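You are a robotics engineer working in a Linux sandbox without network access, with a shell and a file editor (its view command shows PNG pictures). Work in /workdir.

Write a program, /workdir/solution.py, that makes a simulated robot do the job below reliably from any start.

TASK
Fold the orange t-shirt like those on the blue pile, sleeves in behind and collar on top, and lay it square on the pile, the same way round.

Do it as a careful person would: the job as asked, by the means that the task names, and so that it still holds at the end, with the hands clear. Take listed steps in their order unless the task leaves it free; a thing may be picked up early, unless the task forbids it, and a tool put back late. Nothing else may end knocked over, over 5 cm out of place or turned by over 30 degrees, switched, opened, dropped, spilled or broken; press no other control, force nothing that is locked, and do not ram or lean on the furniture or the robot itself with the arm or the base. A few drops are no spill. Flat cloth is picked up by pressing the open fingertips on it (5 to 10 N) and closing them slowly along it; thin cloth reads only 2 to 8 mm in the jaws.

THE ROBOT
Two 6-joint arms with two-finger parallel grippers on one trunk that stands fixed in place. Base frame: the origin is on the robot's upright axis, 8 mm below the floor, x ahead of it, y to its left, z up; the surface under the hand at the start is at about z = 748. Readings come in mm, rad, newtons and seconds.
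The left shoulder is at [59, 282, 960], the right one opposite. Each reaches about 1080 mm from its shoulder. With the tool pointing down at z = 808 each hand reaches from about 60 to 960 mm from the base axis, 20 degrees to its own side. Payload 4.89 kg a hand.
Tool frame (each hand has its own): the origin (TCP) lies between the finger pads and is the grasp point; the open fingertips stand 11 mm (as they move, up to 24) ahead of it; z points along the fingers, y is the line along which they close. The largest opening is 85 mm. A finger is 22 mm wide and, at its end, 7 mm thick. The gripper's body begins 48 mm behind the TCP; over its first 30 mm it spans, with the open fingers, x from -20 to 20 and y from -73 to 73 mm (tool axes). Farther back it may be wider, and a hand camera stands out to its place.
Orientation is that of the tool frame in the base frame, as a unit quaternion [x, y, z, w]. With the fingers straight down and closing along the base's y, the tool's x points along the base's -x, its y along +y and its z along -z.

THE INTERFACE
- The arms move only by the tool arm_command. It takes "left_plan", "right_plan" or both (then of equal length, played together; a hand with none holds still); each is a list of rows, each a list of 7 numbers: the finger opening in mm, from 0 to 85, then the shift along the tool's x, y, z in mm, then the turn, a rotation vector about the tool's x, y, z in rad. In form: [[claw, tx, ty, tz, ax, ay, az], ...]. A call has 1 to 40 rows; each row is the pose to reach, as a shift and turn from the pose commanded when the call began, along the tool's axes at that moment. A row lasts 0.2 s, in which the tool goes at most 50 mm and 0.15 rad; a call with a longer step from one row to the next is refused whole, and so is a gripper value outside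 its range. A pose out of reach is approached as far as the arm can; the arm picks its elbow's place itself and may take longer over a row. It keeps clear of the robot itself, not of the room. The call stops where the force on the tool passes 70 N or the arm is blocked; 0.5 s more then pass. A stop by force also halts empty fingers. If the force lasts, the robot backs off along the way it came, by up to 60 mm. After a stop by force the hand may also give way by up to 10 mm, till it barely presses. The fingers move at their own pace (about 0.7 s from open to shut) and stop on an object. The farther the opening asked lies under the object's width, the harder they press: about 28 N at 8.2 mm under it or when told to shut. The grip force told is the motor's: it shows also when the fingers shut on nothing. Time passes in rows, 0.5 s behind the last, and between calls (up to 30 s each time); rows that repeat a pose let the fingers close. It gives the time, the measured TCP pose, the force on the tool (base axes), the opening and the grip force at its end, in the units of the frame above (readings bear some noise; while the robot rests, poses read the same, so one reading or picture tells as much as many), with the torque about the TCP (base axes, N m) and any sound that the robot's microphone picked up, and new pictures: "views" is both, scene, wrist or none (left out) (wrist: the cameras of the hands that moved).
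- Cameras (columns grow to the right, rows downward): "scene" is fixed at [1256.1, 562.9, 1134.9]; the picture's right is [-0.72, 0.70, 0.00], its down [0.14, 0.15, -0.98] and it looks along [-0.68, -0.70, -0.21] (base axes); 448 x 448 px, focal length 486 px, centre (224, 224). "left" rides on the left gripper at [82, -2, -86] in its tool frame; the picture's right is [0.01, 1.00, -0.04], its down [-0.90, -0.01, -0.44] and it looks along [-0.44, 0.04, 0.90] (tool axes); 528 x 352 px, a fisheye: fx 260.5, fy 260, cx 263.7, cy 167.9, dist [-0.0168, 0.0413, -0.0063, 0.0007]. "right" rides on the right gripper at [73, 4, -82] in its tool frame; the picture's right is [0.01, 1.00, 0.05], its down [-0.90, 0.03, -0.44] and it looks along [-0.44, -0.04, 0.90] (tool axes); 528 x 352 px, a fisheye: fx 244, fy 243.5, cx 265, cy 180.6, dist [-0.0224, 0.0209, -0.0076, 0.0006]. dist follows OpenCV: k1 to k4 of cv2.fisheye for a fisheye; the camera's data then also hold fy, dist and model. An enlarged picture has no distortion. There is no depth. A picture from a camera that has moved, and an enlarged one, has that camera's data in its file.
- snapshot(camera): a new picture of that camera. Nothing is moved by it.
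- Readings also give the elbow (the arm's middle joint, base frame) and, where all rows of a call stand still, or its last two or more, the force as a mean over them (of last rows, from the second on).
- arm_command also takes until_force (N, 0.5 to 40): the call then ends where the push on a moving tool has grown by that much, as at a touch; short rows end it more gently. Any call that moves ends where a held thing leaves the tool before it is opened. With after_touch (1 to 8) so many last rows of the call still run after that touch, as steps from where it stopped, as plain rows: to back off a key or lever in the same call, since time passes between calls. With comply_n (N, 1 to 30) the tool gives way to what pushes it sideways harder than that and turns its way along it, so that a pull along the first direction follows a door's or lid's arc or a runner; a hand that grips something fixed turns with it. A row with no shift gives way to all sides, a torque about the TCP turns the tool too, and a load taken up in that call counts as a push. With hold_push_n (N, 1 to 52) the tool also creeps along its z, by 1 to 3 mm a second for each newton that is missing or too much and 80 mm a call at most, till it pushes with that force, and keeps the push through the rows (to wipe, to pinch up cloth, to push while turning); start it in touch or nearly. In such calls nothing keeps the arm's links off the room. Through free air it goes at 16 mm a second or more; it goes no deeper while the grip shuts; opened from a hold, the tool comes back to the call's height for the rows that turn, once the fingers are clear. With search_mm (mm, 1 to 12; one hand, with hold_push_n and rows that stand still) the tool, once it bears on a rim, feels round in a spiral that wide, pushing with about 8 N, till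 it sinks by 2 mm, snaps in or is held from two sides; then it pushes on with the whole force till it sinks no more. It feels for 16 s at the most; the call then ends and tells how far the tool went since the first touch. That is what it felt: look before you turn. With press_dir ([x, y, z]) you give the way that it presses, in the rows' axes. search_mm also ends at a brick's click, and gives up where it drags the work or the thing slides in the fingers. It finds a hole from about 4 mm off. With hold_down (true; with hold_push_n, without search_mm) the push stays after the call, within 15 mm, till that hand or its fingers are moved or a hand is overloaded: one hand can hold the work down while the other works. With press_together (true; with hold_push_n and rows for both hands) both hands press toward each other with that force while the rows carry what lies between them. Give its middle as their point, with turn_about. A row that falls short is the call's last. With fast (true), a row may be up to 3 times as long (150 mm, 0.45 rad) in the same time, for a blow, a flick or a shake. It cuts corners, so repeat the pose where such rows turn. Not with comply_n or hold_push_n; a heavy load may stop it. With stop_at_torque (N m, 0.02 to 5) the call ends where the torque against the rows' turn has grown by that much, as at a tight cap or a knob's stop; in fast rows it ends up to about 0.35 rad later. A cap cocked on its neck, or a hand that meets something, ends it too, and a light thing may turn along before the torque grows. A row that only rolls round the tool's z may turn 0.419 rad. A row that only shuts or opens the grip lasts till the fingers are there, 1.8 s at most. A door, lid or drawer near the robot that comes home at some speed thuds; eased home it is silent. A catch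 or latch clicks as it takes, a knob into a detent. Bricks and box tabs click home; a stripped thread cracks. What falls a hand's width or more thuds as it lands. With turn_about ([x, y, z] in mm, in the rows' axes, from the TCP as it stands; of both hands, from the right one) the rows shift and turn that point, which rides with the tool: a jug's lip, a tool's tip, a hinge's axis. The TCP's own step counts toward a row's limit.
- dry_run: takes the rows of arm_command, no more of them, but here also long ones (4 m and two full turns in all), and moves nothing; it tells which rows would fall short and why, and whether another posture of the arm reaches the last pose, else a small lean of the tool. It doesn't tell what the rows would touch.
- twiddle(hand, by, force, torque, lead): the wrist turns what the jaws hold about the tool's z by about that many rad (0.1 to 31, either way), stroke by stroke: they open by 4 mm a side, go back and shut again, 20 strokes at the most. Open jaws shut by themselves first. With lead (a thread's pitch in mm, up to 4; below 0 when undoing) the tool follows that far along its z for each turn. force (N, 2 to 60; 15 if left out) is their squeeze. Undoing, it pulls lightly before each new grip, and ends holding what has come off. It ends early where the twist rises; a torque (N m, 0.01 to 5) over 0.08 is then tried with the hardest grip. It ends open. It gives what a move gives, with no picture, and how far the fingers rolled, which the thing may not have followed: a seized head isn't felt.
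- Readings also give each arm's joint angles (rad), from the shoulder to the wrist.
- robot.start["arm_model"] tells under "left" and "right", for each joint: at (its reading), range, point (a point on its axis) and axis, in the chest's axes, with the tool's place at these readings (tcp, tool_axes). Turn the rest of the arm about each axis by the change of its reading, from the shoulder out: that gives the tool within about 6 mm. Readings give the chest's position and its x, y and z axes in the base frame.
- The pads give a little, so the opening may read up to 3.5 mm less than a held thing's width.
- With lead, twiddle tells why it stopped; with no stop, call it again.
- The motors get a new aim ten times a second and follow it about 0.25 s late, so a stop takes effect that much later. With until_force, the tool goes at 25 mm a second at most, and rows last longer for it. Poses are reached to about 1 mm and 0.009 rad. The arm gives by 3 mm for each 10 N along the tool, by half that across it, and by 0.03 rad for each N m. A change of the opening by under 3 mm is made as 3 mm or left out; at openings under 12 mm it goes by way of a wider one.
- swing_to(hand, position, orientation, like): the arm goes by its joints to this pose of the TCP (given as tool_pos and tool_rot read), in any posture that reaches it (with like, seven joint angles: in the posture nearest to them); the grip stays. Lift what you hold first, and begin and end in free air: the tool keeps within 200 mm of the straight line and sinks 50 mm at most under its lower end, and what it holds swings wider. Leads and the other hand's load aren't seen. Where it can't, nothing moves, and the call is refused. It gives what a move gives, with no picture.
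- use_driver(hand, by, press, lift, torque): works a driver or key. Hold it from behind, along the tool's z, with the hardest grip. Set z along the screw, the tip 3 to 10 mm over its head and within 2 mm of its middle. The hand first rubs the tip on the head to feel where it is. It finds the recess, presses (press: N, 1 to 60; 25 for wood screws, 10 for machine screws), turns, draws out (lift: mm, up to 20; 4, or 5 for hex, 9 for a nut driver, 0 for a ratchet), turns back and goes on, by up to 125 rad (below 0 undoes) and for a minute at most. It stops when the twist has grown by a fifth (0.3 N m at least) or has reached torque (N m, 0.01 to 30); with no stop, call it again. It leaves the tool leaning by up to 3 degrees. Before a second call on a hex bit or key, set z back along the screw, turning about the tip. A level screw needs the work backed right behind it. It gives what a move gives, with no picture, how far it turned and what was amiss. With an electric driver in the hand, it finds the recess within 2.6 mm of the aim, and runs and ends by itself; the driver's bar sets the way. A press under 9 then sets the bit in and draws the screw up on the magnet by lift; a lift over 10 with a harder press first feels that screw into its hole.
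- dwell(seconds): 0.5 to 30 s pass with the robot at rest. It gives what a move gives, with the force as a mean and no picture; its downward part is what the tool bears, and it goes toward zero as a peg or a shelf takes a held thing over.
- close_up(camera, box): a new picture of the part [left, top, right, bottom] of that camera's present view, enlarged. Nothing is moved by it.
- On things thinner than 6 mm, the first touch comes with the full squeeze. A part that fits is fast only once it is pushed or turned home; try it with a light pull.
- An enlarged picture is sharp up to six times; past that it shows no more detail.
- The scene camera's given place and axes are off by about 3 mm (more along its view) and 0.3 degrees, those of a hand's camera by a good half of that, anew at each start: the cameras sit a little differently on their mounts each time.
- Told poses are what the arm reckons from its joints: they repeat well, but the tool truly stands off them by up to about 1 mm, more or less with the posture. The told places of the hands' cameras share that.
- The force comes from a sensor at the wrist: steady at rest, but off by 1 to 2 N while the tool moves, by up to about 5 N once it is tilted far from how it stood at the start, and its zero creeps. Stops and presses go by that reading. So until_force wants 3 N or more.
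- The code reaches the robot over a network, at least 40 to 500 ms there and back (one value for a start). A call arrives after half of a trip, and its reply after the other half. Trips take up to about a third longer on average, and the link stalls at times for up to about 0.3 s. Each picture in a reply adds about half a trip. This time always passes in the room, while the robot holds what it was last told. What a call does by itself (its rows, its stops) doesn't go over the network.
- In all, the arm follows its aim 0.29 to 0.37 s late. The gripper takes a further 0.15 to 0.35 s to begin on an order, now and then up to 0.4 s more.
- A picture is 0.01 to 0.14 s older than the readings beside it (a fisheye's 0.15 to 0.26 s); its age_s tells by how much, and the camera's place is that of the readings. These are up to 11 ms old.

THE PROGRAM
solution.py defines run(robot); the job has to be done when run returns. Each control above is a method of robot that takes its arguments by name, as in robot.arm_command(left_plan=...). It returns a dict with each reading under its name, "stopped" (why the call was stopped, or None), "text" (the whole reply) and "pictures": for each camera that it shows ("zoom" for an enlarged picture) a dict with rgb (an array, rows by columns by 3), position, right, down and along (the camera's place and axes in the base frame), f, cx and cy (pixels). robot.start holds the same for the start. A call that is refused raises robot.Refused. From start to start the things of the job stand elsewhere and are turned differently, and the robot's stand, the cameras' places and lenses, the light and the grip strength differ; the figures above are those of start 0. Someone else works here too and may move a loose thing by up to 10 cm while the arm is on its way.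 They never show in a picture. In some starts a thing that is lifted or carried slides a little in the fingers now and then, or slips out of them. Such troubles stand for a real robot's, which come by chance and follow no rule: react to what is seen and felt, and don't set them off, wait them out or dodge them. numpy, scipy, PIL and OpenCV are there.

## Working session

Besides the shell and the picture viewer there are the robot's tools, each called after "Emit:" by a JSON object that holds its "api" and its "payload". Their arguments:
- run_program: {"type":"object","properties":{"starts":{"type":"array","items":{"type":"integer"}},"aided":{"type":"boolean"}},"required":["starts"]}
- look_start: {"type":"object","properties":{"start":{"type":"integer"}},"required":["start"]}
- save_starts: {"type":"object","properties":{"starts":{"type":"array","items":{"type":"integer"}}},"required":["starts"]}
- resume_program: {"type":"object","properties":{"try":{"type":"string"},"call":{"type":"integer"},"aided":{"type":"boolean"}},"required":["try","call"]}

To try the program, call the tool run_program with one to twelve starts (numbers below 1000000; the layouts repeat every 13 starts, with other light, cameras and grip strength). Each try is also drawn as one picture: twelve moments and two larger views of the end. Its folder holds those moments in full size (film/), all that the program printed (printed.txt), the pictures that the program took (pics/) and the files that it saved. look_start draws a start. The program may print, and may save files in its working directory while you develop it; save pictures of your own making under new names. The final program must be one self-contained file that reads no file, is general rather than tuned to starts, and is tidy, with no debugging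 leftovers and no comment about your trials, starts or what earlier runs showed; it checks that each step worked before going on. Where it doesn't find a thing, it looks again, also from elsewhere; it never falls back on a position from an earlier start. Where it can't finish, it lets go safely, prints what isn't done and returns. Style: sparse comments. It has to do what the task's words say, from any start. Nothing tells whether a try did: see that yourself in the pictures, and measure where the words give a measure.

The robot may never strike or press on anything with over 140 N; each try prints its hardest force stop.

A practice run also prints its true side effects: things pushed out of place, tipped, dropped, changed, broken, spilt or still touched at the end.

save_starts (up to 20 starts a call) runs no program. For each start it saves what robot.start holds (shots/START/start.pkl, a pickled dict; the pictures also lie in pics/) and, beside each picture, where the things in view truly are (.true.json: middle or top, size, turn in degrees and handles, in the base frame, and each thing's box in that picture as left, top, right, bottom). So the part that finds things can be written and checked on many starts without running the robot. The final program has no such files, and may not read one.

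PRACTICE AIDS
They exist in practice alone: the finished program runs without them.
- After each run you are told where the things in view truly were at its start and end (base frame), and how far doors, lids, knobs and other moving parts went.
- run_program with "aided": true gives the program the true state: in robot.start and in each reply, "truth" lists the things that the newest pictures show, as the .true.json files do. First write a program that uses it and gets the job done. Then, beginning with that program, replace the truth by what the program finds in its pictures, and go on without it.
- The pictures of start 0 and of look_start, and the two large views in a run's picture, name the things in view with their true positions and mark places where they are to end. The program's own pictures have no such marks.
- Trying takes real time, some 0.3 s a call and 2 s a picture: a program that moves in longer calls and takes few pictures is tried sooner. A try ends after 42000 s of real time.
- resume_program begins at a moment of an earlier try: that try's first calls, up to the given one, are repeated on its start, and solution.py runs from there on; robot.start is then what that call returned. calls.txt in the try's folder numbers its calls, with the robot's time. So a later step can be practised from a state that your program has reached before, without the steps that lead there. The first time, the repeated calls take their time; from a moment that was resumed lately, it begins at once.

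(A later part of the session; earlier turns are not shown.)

```bash
cd /workdir && ls && cat mk.sh lg.sh && wc -l src/* dev/*
```

```text
dev
lg.sh
mk.sh
pics
runs
shots
solution.py
src
start0
#!/bin/bash
# usage: mk.sh dev/tX.py  -> solution.py with dev hooks
cd /workdir
cat src/*.py dev/hooks.py "$@" > solution.py
echo -e "\nrun = guarded(run)" >> solution.py
python3 -m py_compile solution.py && rm -rf __pycache__ && wc -l solution.py
#!/bin/bash
# lg.sh run [n]  : non-motion log lines, then the last n motion lines
grep -v "^   t=" /workdir/runs/$1/log.txt | grep -v "^  File\|^    \|^Traceback\|^BENCH\|^$" | sed 's/np.float64//g; s/\.0\b//g' | cut -c1-220
grep "^   t=" /workdir/runs/$1/log.txt | tail -${2:-0} | sed 's/\.0\b//g; s/, /,/g' | cut -c1-220
   65 src/a_geo.py
   51 src/b_kin.py
  190 src/c_arms.py
  184 src/d_see.py
  113 src/e_shirt.py
  181 src/f_eyes.py
  139 src/g_cloth.py
  172 dev/base.py
   15 dev/cal.py
   31 dev/e1.py
   23 dev/e10.py
   95 dev/e2.py
    6 dev/e3.py
    8 dev/e4.py
   16 dev/e5.py
   19 dev/e6.py
   11 dev/e7.py
    9 dev/e8.py
   29 dev/e9.py
   82 dev/hooks.py
   41 dev/lib.py
   30 dev/looks.py
   28 dev/maps.py
   15 dev/mont.py
   14 dev/show.py
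    8 dev/t1.py
   25 dev/t2.py
   17 dev/t3.py
   20 dev/t4.py
   20 dev/t5.py
   31 dev/top.py
  127 dev/x.py
 1815 total
```

```bash
cd /workdir && cat src/a_geo.py src/b_kin.py src/c_arms.py
```

```text
"""Spreads the crumpled orange t-shirt face down, folds it and lays it on the blue pile."""
import itertools
from collections import namedtuple

import cv2
import numpy as np
from scipy import ndimage
from scipy.spatial import cKDTree
from scipy.spatial.transform import Rotation as Rot

HANDS = ("left", "right")
OTHER = {"left": "right", "right": "left"}
SIDE = {"left": 1.0, "right": -1.0}
UP = np.array([0.0, 0.0, 1.0])


class Setback(Exception):
    """A step did not work; the job goes on from a fresh look."""


def norm(v):
    return np.linalg.norm(v, axis=-1)


def unit(v):
    v = np.asarray(v, float)
    return v / (norm(v)[..., None] + 1e-9)


def towards(angle):
    return np.stack([np.cos(angle), np.sin(angle)], -1)


def bearing(v):
    return np.arctan2(v[..., 1], v[..., 0])


def left_of(v):
    return np.stack([-v[..., 1], v[..., 0]], -1)


def wrap(angle, period=2 * np.pi):
    return (angle + period / 2) % period - period / 2


def turned(v, angle):
    return v * np.cos(angle) + left_of(v) * np.sin(angle)


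def xyz(p, z):
    p = np.asarray(p, float)
    return np.concatenate([p[..., :2], np.broadcast_to(z, p.shape[:-1])[..., None]], -1)


def project(pic, points):
    d = np.asarray(points, float) - pic["position"]
    x, y, z = d @ pic["right"], d @ pic["down"], d @ pic["along"]
    if pic.get("model") == "fisheye":
        r = np.hypot(x, y) + 1e-9
        t = np.arctan2(r, z)
        scale = t * np.polyval([*pic["dist"][::-1], 1.0], t * t) / r
    else:
        scale = 1 / np.maximum(z, 1e-3)
    return np.stack([pic["cx"] + pic["f"] * x * scale,
                     pic["cy"] + pic.get("fy", pic["f"]) * y * scale], -1)


# ---------------------------------------------------------------- arms

BASE = {h: np.array([60.0, 420.0 * SIDE[h], 960.0]) for h in HANDS}
UPPER_ARM, FOREARM, OFFSET, WRIST, TOOL, FINGER = 425.0, 392.0, 138.0, 100.0, 242.0, 23.5
# Balls round the fingers (3), camera, gripper (2), wrist (3), forearm (3), elbow (2), upper arm.
RADII = np.array([16, 24, 24, 26, 42, 44, 62, 62, 62, 50, 50, 50, 70, 75, 60.0])


def heading(hand, p):
    """The direction of the arm's plane when its wrist stands over p."""
    d = np.asarray(p, float)[..., :2] - BASE[hand][:2]
    return bearing(d) + SIDE[hand] * np.arcsin(np.minimum(1.0, OFFSET / norm(d)))


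def orient(yaw, lean):
    """Fingers down, the camera looking along yaw, then leaned so that they point toward lean."""
    lean = np.asarray(lean, float)
    return Rot.from_rotvec(xyz(-left_of(lean), 0.0)) * Rot.from_euler("z", yaw) * Rot.from_quat([0, 1, 0, 0])


def tip_to_tcp(axes):
    """From the place where the shut fingertips would touch a table to the TCP."""
    x, y, z = axes[..., 0], axes[..., 1], axes[..., 2]
    corner = xyz(8.0 * x * np.tanh(x[..., 2:] / 0.2), 11.0 * abs(x[..., 2]) + 4.0 * abs(y[..., 2]))
    return corner - FINGER * z


def arm_shape(hand, tcp, axes):
    """The balls' middles, and by how many mm the pose lies outside the arm's easy range."""
    x, y, z = axes[..., 0], axes[..., 1], axes[..., 2]
    wrist = tcp - TOOL * z
    angle = heading(hand, wrist)
    ahead, across = xyz(towards(angle), 0.0), xyz(left_of(towards(angle)), 0.0)
    bend = np.cross(z, across)
    knuckle = wrist - WRIST * unit(bend)
    out = SIDE[hand] * across
    shoulder = BASE[hand] - OFFSET * out
    span = knuckle - shoulder
    length, forward = norm(span), (span * ahead).sum(-1)
    rise = np.arctan2(span[..., 2], forward) + np.arccos(
        np.clip((UPPER_ARM ** 2 + length ** 2 - FOREARM ** 2) / (2 * UPPER_ARM * length), -1, 1))
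    elbow = shoulder + UPPER_ARM * (np.cos(rise)[..., None] * ahead + np.sin(rise)[..., None] * UP)
    a, b = knuckle + 127 * out, elbow + 130 * out
    balls = np.stack([tcp + 7 * z, tcp - 45 * z + 30 * y, tcp - 45 * z - 30 * y, tcp + 84 * x - 96 * z,
                      tcp - 90 * z, tcp - 160 * z, wrist, knuckle, a,
                      *(a + k * (b - a) for k in (0.25, 0.5, 0.75)), b, elbow, (elbow + shoulder) / 2], -2)
    roll = np.arctan2((x * across).sum(-1), (y * across).sum(-1))
    excess = [length - 806, 300 - length, 170 - forward, 200 * (0.45 - norm(bend)), 100 * (abs(roll) - 2.85)]
    return balls, np.maximum(excess, 0).sum(0)


Aim = namedtuple("Aim", "tip yaw claw lean dip", defaults=(None,) * 5)
LEANS = np.array(list(itertools.product((-0.2, 0, 0.14, 0.27, 0.39, 0.5, 0.6, 0.7, 0.9, 1.15),
                                        (-0.45, -0.2, 0, 0.2, 0.45))))
PINCH_LEANS = np.array(list(itertools.product(np.linspace(-0.72, 0.72, 13), (-0.07, 0, 0.07, 0.14))))


class Arms:
    """Moves the fingertips in the bench's frame and picks leans that keep the arms clear.

    A leg maps a hand to its Aim; it may also give "step" (mm a row) or "rows" (at least so many).
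    An Aim with a dip is a pinch: its jaws roll only as far as that lean, which lowers the outer finger.
    """

    def __init__(self, robot, bench):
        self.robot, self.bench, self.reply = robot, bench, robot.start
        self.claw = {h: float(np.clip(self.opening(h), 0, 85)) for h in HANDS}
        self.sent = {h: self.measured(h) for h in HANDS}
        self.bias = dict.fromkeys(HANDS, 0.0)

    def opening(self, hand):
        return self.reply[hand + "_opening"]

    def holds(self, hand):
        return self.claw[hand] == 0 and self.opening(hand) > 0.6

    def force(self, hand):
        return np.array(self.reply[hand + "_ft_force"], float)

    def measured(self, hand):
        return np.array(self.reply[hand + "_tool_pos"], float), Rot.from_quat(self.reply[hand + "_tool_rot"])

    def now(self, hand):
        tcp, rot = self.sent[hand]
        axes = rot.as_matrix()
        lean = unit(axes[:2, 2]) * np.arccos(np.clip(-axes[2, 2], -1, 1))
        tip = tcp - tip_to_tcp(axes) - self.bias[hand] * UP
        ahead = heading(hand, tip)
        yaw = ahead + wrap(-(orient(ahead, lean).inv() * rot).as_rotvec()[2])
        return Aim(self.bench.local(tip), yaw - self.bench.angle, self.claw[hand], turned(lean, -self.bench.angle))

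    def pose(self, hand, tip, yaw, lean):
        rot = orient(yaw + self.bench.angle, turned(np.asarray(lean, float), self.bench.angle))
        return self.bench.world(tip) + self.bias[hand] * UP + tip_to_tcp(rot.as_matrix()), rot

    def ahead(self, hand, p):
        return heading(hand, self.bench.world(xyz(p, 0.0))) - self.bench.angle

    def spare(self, hand, p):
        """How much farther than p the hand could reach on the bench."""
        return 1045.0 - norm((self.bench.world(xyz(p, 0.0)) - BASE[hand])[..., :2])

    def shape(self, hand, tip, yaw, lean):
        tcp, rot = self.pose(hand, tip, yaw, lean)
        balls, excess = arm_shape(hand, tcp, rot.as_matrix())
        balls = self.bench.local(balls)
        return balls, excess + self.bench.intrusion(balls[..., 1:, :], RADII[1:])

    def postures(self, hand, aim):
        """The leans that serve the aim, each with the arm's balls, its fault and its effort."""
        effort = 0.0
        if aim.lean is not None:
            lean = np.array([aim.lean], float)
        elif aim.dip is None:
            lean = turned(LEANS, self.ahead(hand, aim.tip))
        else:
            roll = aim.dip @ left_of(towards(aim.yaw))
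            lean = turned(PINCH_LEANS * [1, np.copysign(1, roll)] + [0, roll], aim.yaw)
            effort = 60 * PINCH_LEANS[:, 1] ** 2
        return lean, *self.shape(hand, aim.tip, aim.yaw, lean), effort + norm(lean) ** 2 * (1.0 if aim.tip[2] < 70 else 0.3)

    def cost(self, hand, aim):
        _, _, fault, effort = self.postures(hand, aim)
        return (2.0 * fault + effort).min()

    def waypoints(self, legs, at):
        points = []
        for leg in legs:
            goal = {}
            for h in HANDS:
                aim = leg.get(h, Aim())
                goal[h] = Aim(*(a if b is None else b for a, b in zip(at[h][:3], aim)), *aim[3:])
            count = max(1, *(int(np.ceil(max(norm(goal[h].tip - at[h].tip) / 135,
                                             abs(goal[h].yaw - at[h].yaw) / 0.7))) for h in HANDS))
            for k in np.arange(1, count + 1) / count:
                points.append({**leg, **{h: Aim(at[h].tip + k * (goal[h].tip - at[h].tip),
                                                at[h].yaw + k * (goal[h].yaw - at[h].yaw), goal[h].claw,
                                                *goal[h][3:] if k == 1 else ()) for h in HANDS}})
            at = points[-1]
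        return points

    def plan(self, legs, start=None):
        """The waypoints with their leans, the worst fault (mm) that remains on the way, and its cost."""
        start = start or {h: self.now(h) for h in HANDS}
        points = self.waypoints(legs, start)
        before, leans = start, [[np.array([start[h].lean], float) for h in HANDS]]
        total, steps, faults = np.zeros((1, 1)), [], []
        for point in points:
            options, balls, excess, effort, change = [], [], [], [], []
            for h, earlier in zip(HANDS, leans[-1]):
                lean, shape, fault, strain = self.postures(h, point[h])
                way = norm(point[h].tip - before[h].tip) + 0.3 * norm(point[OTHER[h]].tip - before[OTHER[h]].tip)
                options.append(lean)
                balls.append(shape.reshape(-1, 3).astype(np.float32))
                excess.append(fault)
                effort.append(strain)
                change.append(norm(earlier[:, None] - lean) ** 2 * 150 / (way + 3))
            fault = excess[0][:, None] + excess[1] + self.overlap(*balls)
            first = total[:, None, :] + change[0][:, :, None]
            second = first.min(0)[:, :, None] + change[1][None]
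            total = second.min(1) + effort[0][:, None] + effort[1] + 2.0 * fault
            steps.append((first.argmin(0), second.argmin(1)))
            faults.append(fault)
            leans.append(options)
            before = point
        i, j = np.unravel_index(total.argmin(), total.shape)
        worst = 0.0
        for point, options, fault, (first, second) in list(zip(points, leans[1:], faults, steps))[::-1]:
            worst = max(worst, fault[i, j])
            for h, lean in zip(HANDS, (options[0][i], options[1][j])):
                point[h] = point[h]._replace(lean=lean)
            j = second[i, j]
            i = first[i, j]
        return [start] + points, worst, total.min()

    @staticmethod
    def overlap(a, b):
        n = len(RADII)
        apart = np.sqrt(np.maximum((a * a).sum(1)[:, None] + (b * b).sum(1) - 2 * a @ b.T, 0))
        gap = (apart.reshape(len(a), -1, n) - RADII.astype(np.float32)).min(2)
        return np.maximum(-5 - (gap.reshape(-1, n, gap.shape[1]) - RADII[:, None]).min(1), 0)

    def easiest(self, ways):
        """Of several lists of legs, the one that suits the arms best, or None if none is clear."""
        scored = [(cost, legs) for legs in ways for _, fault, cost in [self.plan(legs)] if fault < 6]
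        return min(scored, key=lambda item: item[0])[1] if scored else None

    def rest(self, hand):
        """A place where an idle hand is out of the other's way."""
        for x, y in ((420, 470), (420, 400), (420, 330), (480, 280)):
            tip = xyz(self.bench.local(np.array([x, y * SIDE[hand], 0.0])), 330.0)
            if self.shape(hand, tip, self.ahead(hand, tip), [0.0, 0.0])[1] == 0:
                break
        return Aim(tip, self.ahead(hand, tip))

    def move(self, *legs, then=(), step=45.0, tolerance=12.0, **options):
        """Goes along the legs, leaning so that those of then can follow."""
        points, fault, _ = self.plan([*legs, *({**leg, "later": True} for leg in then)])
        if fault > tolerance:
            raise Setback(f"the arms have no clear way, by {fault:.0f} mm")
        points, rows = [point for point in points if "later" not in point], []
            count = b.get("rows", 1)
            for h in HANDS:
                (p, r), (q, s) = (self.pose(h, e[h].tip, e[h].yaw, e[h].lean) for e in (a, b))
                count = max(count, norm(b[h].tip - a[h].tip) / b.get("step", step), norm(q - p) / 46.5,
                            (r.inv() * s).magnitude() / 0.135)
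            count = int(np.ceil(count - 1e-6))
            for k in np.arange(1, count + 1) / count:
                rows.append({h: (*self.pose(h, *(a[h][i] + k * (b[h][i] - a[h][i]) for i in (0, 1, 3))), b[h].claw)
                             for h in HANDS})
        for first in range(0, len(rows), 40):
            if not self.send(rows[first:first + 40], options):
                return False
        return True

    def send(self, rows, options):
        """Plays the rows. False where a touch that was asked for ended them."""
        plans = {}
        for h in HANDS:
            origin, back = self.sent[h][0], self.sent[h][1].inv()
            plan = np.array([[c, *back.apply(p - origin), *(back * r).as_rotvec()] for p, r, c in (row[h] for row in rows)])
            if np.abs(plan - [self.claw[h], 0, 0, 0, 0, 0, 0]).max() > 1e-3 or (h == "right" and not plans):
                plans[h + "_plan"] = plan.tolist()
        self.reply = self.robot.arm_command(**plans, **options)
        why = self.reply["stopped"] or ("a pose is out of reach" if "out of reach" in self.reply["text"] else "")
        for h in HANDS:
            (p, r, claw), (q, s) = rows[-1][h], self.measured(h)
            if why:
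                self.sent[h] = (q, s)
                shut = 0 in (self.claw[h], *(row[h][2] for row in rows)) and self.opening(h) < 14
                self.claw[h] = 0.0 if shut else float(np.clip(self.opening(h), 0, 85))
            else:
                pull = 0.5 if h + "_plan" in plans and self.bench.local(q)[2] > 60 and not self.holds(h) else 0.0
                self.sent[h] = (p + pull * (q - p), r * Rot.from_rotvec(pull * (r.inv() * s).as_rotvec()))
                self.claw[h] = claw
        if why and not ("until_force" in options and "as much as was asked" in why):
            raise Setback(why)
        return not why
```

```bash
cd /workdir && cat src/d_see.py src/e_shirt.py
```

```text
# ---------------------------------------------------------------- seeing

class Grid:
    """A raster over the bench: rows run away from the front edge (u), columns to the left (v)."""

    def __init__(self, low, high, cell):
        self.low, self.cell = np.array(low, float), cell
        self.points = np.stack(np.meshgrid(*(np.arange(a, b, cell) for a, b in zip(low, high)), indexing="ij"), -1)
        self.shape = self.points.shape[:2]

    def sample(self, image, points, order=1):
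        index = (np.asarray(points)[..., :2] - self.low) / self.cell
        values = ndimage.map_coordinates(image, index.reshape(-1, 2).T, order=order, mode="nearest")
        return values.reshape(index.shape[:-1])

    def depth(self, mask):
        """The distance inside the mask's outline, negative outside."""
        inside, outside = (cv2.distanceTransform(m.astype(np.uint8), cv2.DIST_L2, 5) for m in (mask, ~mask))
        return (np.minimum(inside, 1e3) - np.minimum(outside, 1e3)) * self.cell

    def outline(self, mask):
        """Points round the mask, 3 mm apart, counterclockwise."""
        loops = cv2.findContours(mask.astype(np.uint8), cv2.RETR_EXTERNAL, cv2.CHAIN_APPROX_NONE)[0]
        loop = max(loops, key=cv2.contourArea)[:, 0, ::-1] * self.cell + self.low
        return resample(ndimage.gaussian_filter1d(loop, 1.5, axis=0, mode="wrap"), 3.0)


def resample(loop, spacing):
    if (left_of(loop) * np.roll(loop, -1, 0)).sum() < 0:
        loop = loop[::-1]
    loop = np.vstack([loop, loop[:1]])
    way = np.r_[0, np.cumsum(norm(np.diff(loop, axis=0)))]
    at = np.linspace(0, way[-1], max(8, int(way[-1] / spacing)), endpoint=False)
    return np.stack([np.interp(at, way, c) for c in loop.T], -1)


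def blur(image, sigma):
    return cv2.GaussianBlur(image.astype(np.float32), (0, 0), sigma)


def warmth(rgb):
    return (rgb[..., 0] - rgb[..., 2]) / (rgb[..., 0] + rgb[..., 2] + 12.0)


def largest(mask):
    labels, count = ndimage.label(mask)
    if not count:
        return mask
    return ndimage.binary_fill_holes(labels == 1 + np.bincount(labels.ravel())[1:].argmax())


def patch(tint, seen, cell, share):
    """The largest patch whose tint stands out from the bench's."""
    ground = np.median(tint[seen])
    level = blur(np.where(seen, tint, ground), 22 / cell)
    core = largest(level > (ground + 2 * level.max()) / 3)
    away = ndimage.distance_transform_edt(~core) * cell
    around = seen & (away < 90) & (tint < (ground + level.max()) / 2)
    if level.max() < ground + 0.1 or not around.any():
        return np.zeros_like(seen)
    ground = np.median(tint[around])
    mask = seen & (tint > ground + share * (np.median(tint[core]) - ground))
    mask = ndimage.binary_opening(mask, iterations=2)
    return largest(ndimage.binary_propagation(core & mask, mask=mask))


class Bench:
    """The bench's frame (u from its front edge inward, v to the left, height over it) and what stands on it."""

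    def __init__(self):
        self.origin, self.angle = np.array([0.0, 0.0, 748.0]), 0.0
        self.grid = Grid((-200, -760), (640, 760), 2.0)
        self.clutter = np.zeros(self.grid.shape, bool)
        self.pile = self.end = None
        self.skyline = {}
        self.room = None

    def world(self, p):
        p = np.asarray(p, float)
        return xyz(turned(p[..., :2], self.angle), p[..., 2]) + self.origin

    def local(self, p):
        p = p - self.origin
        return xyz(turned(p[..., :2], -self.angle), p[..., 2])

    def from_above(self, pic, grid, height):
        """The picture laid on a level plane, and where the hand's own fingers leave that plane in view."""
        points = self.world(xyz(grid.points, height))
        px = project(pic, points).astype(np.float32)
        rows, columns = pic["rgb"].shape[:2]
        ray = points - pic["position"]
        seen = ((px > 1) & (px < [columns - 2, rows - 2])).all(-1) & (unit(ray) @ pic["along"] > 0.5)
        eye, ray = (pic["position"] - pic["tcp"]) @ pic["axes"], ray @ pic["axes"]
        seen &= ray[..., 0] * (17 - eye[2]) > ray[..., 2] * (13 - eye[0])
        return cv2.remap(pic["rgb"], px[..., 0], px[..., 1], cv2.INTER_LINEAR).astype(np.float32), seen

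    def map_obstacles(self):
        grid = self.grid
        labels, count = ndimage.label(self.clutter)
        tall = np.r_[0, np.minimum(np.sqrt(np.bincount(labels.ravel())[1:]) * grid.cell * 0.8, 100)][labels]
        tall[self.pile.inside(grid.points) > -5] = self.pile.height
        self.room = -grid.depth(tall > 0)
        for radius in np.unique(RADII):
            disc = cv2.getStructuringElement(cv2.MORPH_ELLIPSE, (int(0.8 * radius) | 1,) * 2)
            self.skyline[radius] = cv2.dilate(tall.astype(np.uint8), disc)

    def intrusion(self, balls, radii):
        """How deep the balls reach into the bench, the things on it, or the space beyond the pile."""
        u, v, z = np.moveaxis(balls, -1, 0)
        floor = np.zeros_like(z)
        if self.skyline:
            floor = np.stack([self.grid.sample(self.skyline[r], balls[..., k, :], 0) for k, r in enumerate(radii)], -1)
        depth = np.minimum(floor + 10.0 + radii - z, u + radii + 10)
        if self.end:
            depth = np.maximum(depth, np.minimum(np.sign(self.end) * (v - self.end) + radii, u + radii + 80))
        return np.maximum(depth.max(-1), 0)


def find_edge(views, grid):
    """The bench's front edge, a long line between warm floor and grey top: its normal's angle and offset."""
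    spots, slopes = [], []
    for rgb, seen in views:
        slope = -np.stack(np.gradient(blur(warmth(rgb), 1.5)), -1)
        size, way = norm(slope), unit(slope) * grid.cell
        crest = (size > 0.012) & ndimage.binary_erosion(seen, iterations=6)
        for k in (1, -1):
            crest &= size >= grid.sample(size, grid.points + k * way)
        spots.append(grid.points[crest])
        slopes.append(unit(slope[crest]))
    spots, slopes = np.vstack(spots), np.vstack(slopes)
    best = (0, 0.0, 0.0)
    for angle in np.arange(-1.2, 1.2, 0.01):
        votes, bins = np.histogram(spots[slopes @ towards(angle) > 0.95] @ towards(angle), np.arange(-100, 1100, 4))
        votes = np.convolve(votes, [1, 1, 1], "same")
        best = max(best, (votes.max(), angle, bins[votes.argmax()] + 2.0))
    votes, angle, offset = best
    if votes * grid.cell < 400:
        return None
    for band in (12, 7):
        line = spots[(abs(spots @ towards(angle) - offset) < band) & (slopes @ towards(angle) > 0.9)]
        angle += wrap(bearing(np.linalg.eigh(np.cov(line.T))[1][:, 0]) - angle, np.pi)
        offset = line.mean(0) @ towards(angle)
    return angle, offset


def find_clutter(rgb, region, cell):
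    light = np.log(blur(rgb, 1.2) + 30)
    sharp = np.sqrt(sum(g ** 2 for g in np.gradient(light, axis=(0, 1)))).max(-1)
    mask = ndimage.binary_fill_holes(ndimage.binary_closing((sharp > 0.05) & region, iterations=3))
    labels, _ = ndimage.label(mask)
    return mask & (np.bincount(labels.ravel())[labels] * cell ** 2 > 700)


class Oblong(namedtuple("Oblong", "middle angle size height")):
    """A folded shirt: angle points to its collar, size is (length, width)."""

    def own(self, points):
        return turned(points - self.middle, -self.angle)

    def place(self, points):
        return turned(np.asarray(points, float), self.angle) + self.middle

    def inside(self, points):
        return (self.size / 2 - abs(self.own(points))).min(-1)


def fit_oblong(outline, height):
    """Squares up on the straight sides; the collar is the end with the notch."""
    sides = unit(np.roll(outline, -6, 0) - np.roll(outline, 6, 0))
    angle = np.angle(np.exp(4j * bearing(sides)).sum()) / 4
    for _ in range(3):
        off = wrap(bearing(sides) - angle, np.pi / 2)
        angle += off[abs(off) < max(0.15, np.median(abs(off)))].mean()

    def notch(a):
        p = turned(outline, -a)
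        p = p - (p.max(0) + p.min(0)) / 2
        return p[:, 0].max() - p[(p[:, 0] > 0) & (abs(p[:, 1]) < 20), 0].mean()

    angle = wrap(max(angle + np.arange(4) * np.pi / 2, key=notch))
    p = turned(outline, -angle)
    return Oblong(turned((p.max(0) + p.min(0)) / 2, angle), angle, np.ptp(p, axis=0), height)


# ---------------------------------------------------------------- the shirt

# Half the outline of a flat t-shirt: (toward the collar, to the side) from between the collar's tips.
LENGTH, BODY = 438.0, 158.0
PROFILE = np.array([(-27, 0), (-24, 22), (-14, 40), (0, 52), (-48, 135), (-118, 233), (-190, 195), (-176, BODY),
                    (-LENGTH, BODY)], float)
PATTERN = resample(np.vstack([PROFILE, PROFILE[:0:-1] * [1, -1]]), 3.0)


def normals(loop, reach=3):
    return -left_of(unit(np.roll(loop, -reach, 0) - np.roll(loop, reach, 0)))


def filled(grid, loop):
    corners = np.round((loop - grid.low) / grid.cell)[:, ::-1].astype(np.int32)
    return cv2.fillPoly(np.zeros(grid.shape, np.uint8), [corners], 1) > 0


def cloth_mask(rgb, seen):
    """The orange patch in a raster of 1 mm, with its washed-out highlights."""
    tint = blur(warmth(rgb), 1.2)
    core = patch(tint, seen, 1.0, 0.5)
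    away = ndimage.distance_transform_edt(~core)
    bare = seen & (away > 14)
    if not core.any() or not bare.any():
        return core
    usual = np.median(tint[bare & (away < 60)])
    bare &= abs(tint - usual) < 0.12
    tint -= (blur(tint * bare, 25) + 1e-3 * usual) / (blur(bare, 25) + 1e-3)
    faint = seen & (tint > 0.06) & (away < 40)
    mask = faint & (tint > 0.45 * ndimage.maximum_filter(tint * seen, 11))
    glare = ndimage.binary_opening(ndimage.binary_erosion(faint, iterations=2) & ~core, iterations=2)
    glare = ndimage.binary_dilation(glare & (rgb[..., 0] > np.median(rgb[core][:, 0])), iterations=2)
    mask = ndimage.binary_opening(ndimage.binary_closing(mask | core | glare, iterations=4), iterations=2)
    return largest(blur(ndimage.binary_propagation(core, mask=mask), 2) > 0.5)


class Frame(namedtuple("Frame", "origin angle scale", defaults=(1.0,))):
    def own(self, points):
        return turned(points - self.origin, -self.angle) / self.scale

    def place(self, points):
        return turned(np.asarray(points, float) * self.scale, self.angle) + self.origin


class Sight:
    """The shirt's silhouette on the bench."""

    def __init__(self, grid, mask):
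        self.grid, self.mask, self.depth = grid, mask, grid.depth(mask)
        self.outline = grid.outline(mask)
        self.normals = normals(self.outline)
        self.cut = self.outline[:, 0] < 11
        self.tree = cKDTree(np.c_[self.outline, 22 * self.normals][~self.cut])
        self.cloth = grid.points[::8, ::8][mask[::8, ::8]]
        self.middle, self.area = self.cloth.mean(0), mask.sum() * grid.cell ** 2

    def inside(self, points):
        return self.grid.sample(self.depth, points)

    def snap(self, point, inset):
        """The nearest place that lies so far inside the outline."""
        ring = self.grid.points[abs(self.depth - min(inset, self.depth.max())) < 0.8]
        return ring[norm(ring - point).argmin()]

    def nearest(self, frame, points, facing):
        """For points of a pattern, how far the like-facing outline is, and where."""
        apart, index = self.tree.query(np.c_[frame.place(points), 22 * turned(facing, frame.angle)])
        return apart, self.tree.data[index, :2]

    def align(self, frame, points, facing, slacks=(20, 14, 10, 8, 7, 7), resize=False):
        for slack in slacks:
            apart, seen = self.nearest(frame, points, facing)
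            placed, way = frame.place(points), turned(facing, frame.angle)
            pivot = placed.mean(0)
            arm = (placed - pivot) / 100
            terms = np.c_[way, (left_of(arm) * way).sum(1), (arm * way).sum(1) * resize]
            weighted = terms.T / (1 + (apart / slack) ** 2) ** 2
            du, dv, turn, grow = np.linalg.solve(weighted @ terms + np.eye(4), weighted @ ((seen - placed) * way).sum(1))
            origin = pivot + [du, dv] + turned(frame.origin - pivot, turn / 100) * (1 + grow / 100)
            frame = Frame(origin, wrap(frame.angle + turn / 100), frame.scale * (1 + grow / 100))
        return frame

    def fit(self, pattern):
        """Where the pattern shares the most outline with the silhouette."""
        facing, sheet = normals(pattern), Grid((-700, -500), (300, 500), 5.0)
        beyond = -sheet.depth(filled(sheet, pattern))
        seen, seen_facing = self.outline[~self.cut][::3], self.normals[~self.cut][::3]
        guesses = []
        for angle in np.radians(np.arange(0, 360, 6)):
            i, j = np.nonzero(seen_facing @ turned(facing[::3], angle).T > 0.95)
            origins = seen[i] - turned(pattern[::3], angle)[j]
            votes, us, vs = np.histogram2d(*origins.T, bins=[np.arange(c - 700, c + 700, 10) for c in self.middle])
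            votes = blur(votes, 1.0)
            for k, m in np.argwhere((votes == ndimage.maximum_filter(votes, 7)) & (votes > 0.7 * votes.max())):
                guesses.append((votes[k, m], us[k] + 5, vs[m] + 5, angle))

        def merit(frame):
            shared = 3 * np.exp(-(self.nearest(frame, pattern, facing)[0] / 10) ** 2).sum()
            return shared - self.area * np.clip(sheet.sample(beyond, frame.own(self.cloth)) / 20, 0, 1).mean() / 60

        frames = [self.align(Frame(np.array([u, v]), angle), pattern[::2], facing[::2])
                  for _, u, v, angle in sorted(guesses)[-40:]]
        return max(frames, key=merit)

    def corners(self):
        """The outline's tips: (place, outward direction, how sharply the outline turns there)."""
        before, after = (unit(np.roll(self.outline, k, 0) - self.outline) for k in (11, -11))
        turn = ndimage.gaussian_filter1d(wrap(bearing(after) - bearing(-before)), 1.0, mode="wrap")
        peaks = (turn == ndimage.maximum_filter1d(turn, 21, mode="wrap")) & (turn > 0.45)
        return [(self.outline[k], -unit(before[k] + after[k]), turn[k]) for k in np.nonzero(peaks)[0]]
```

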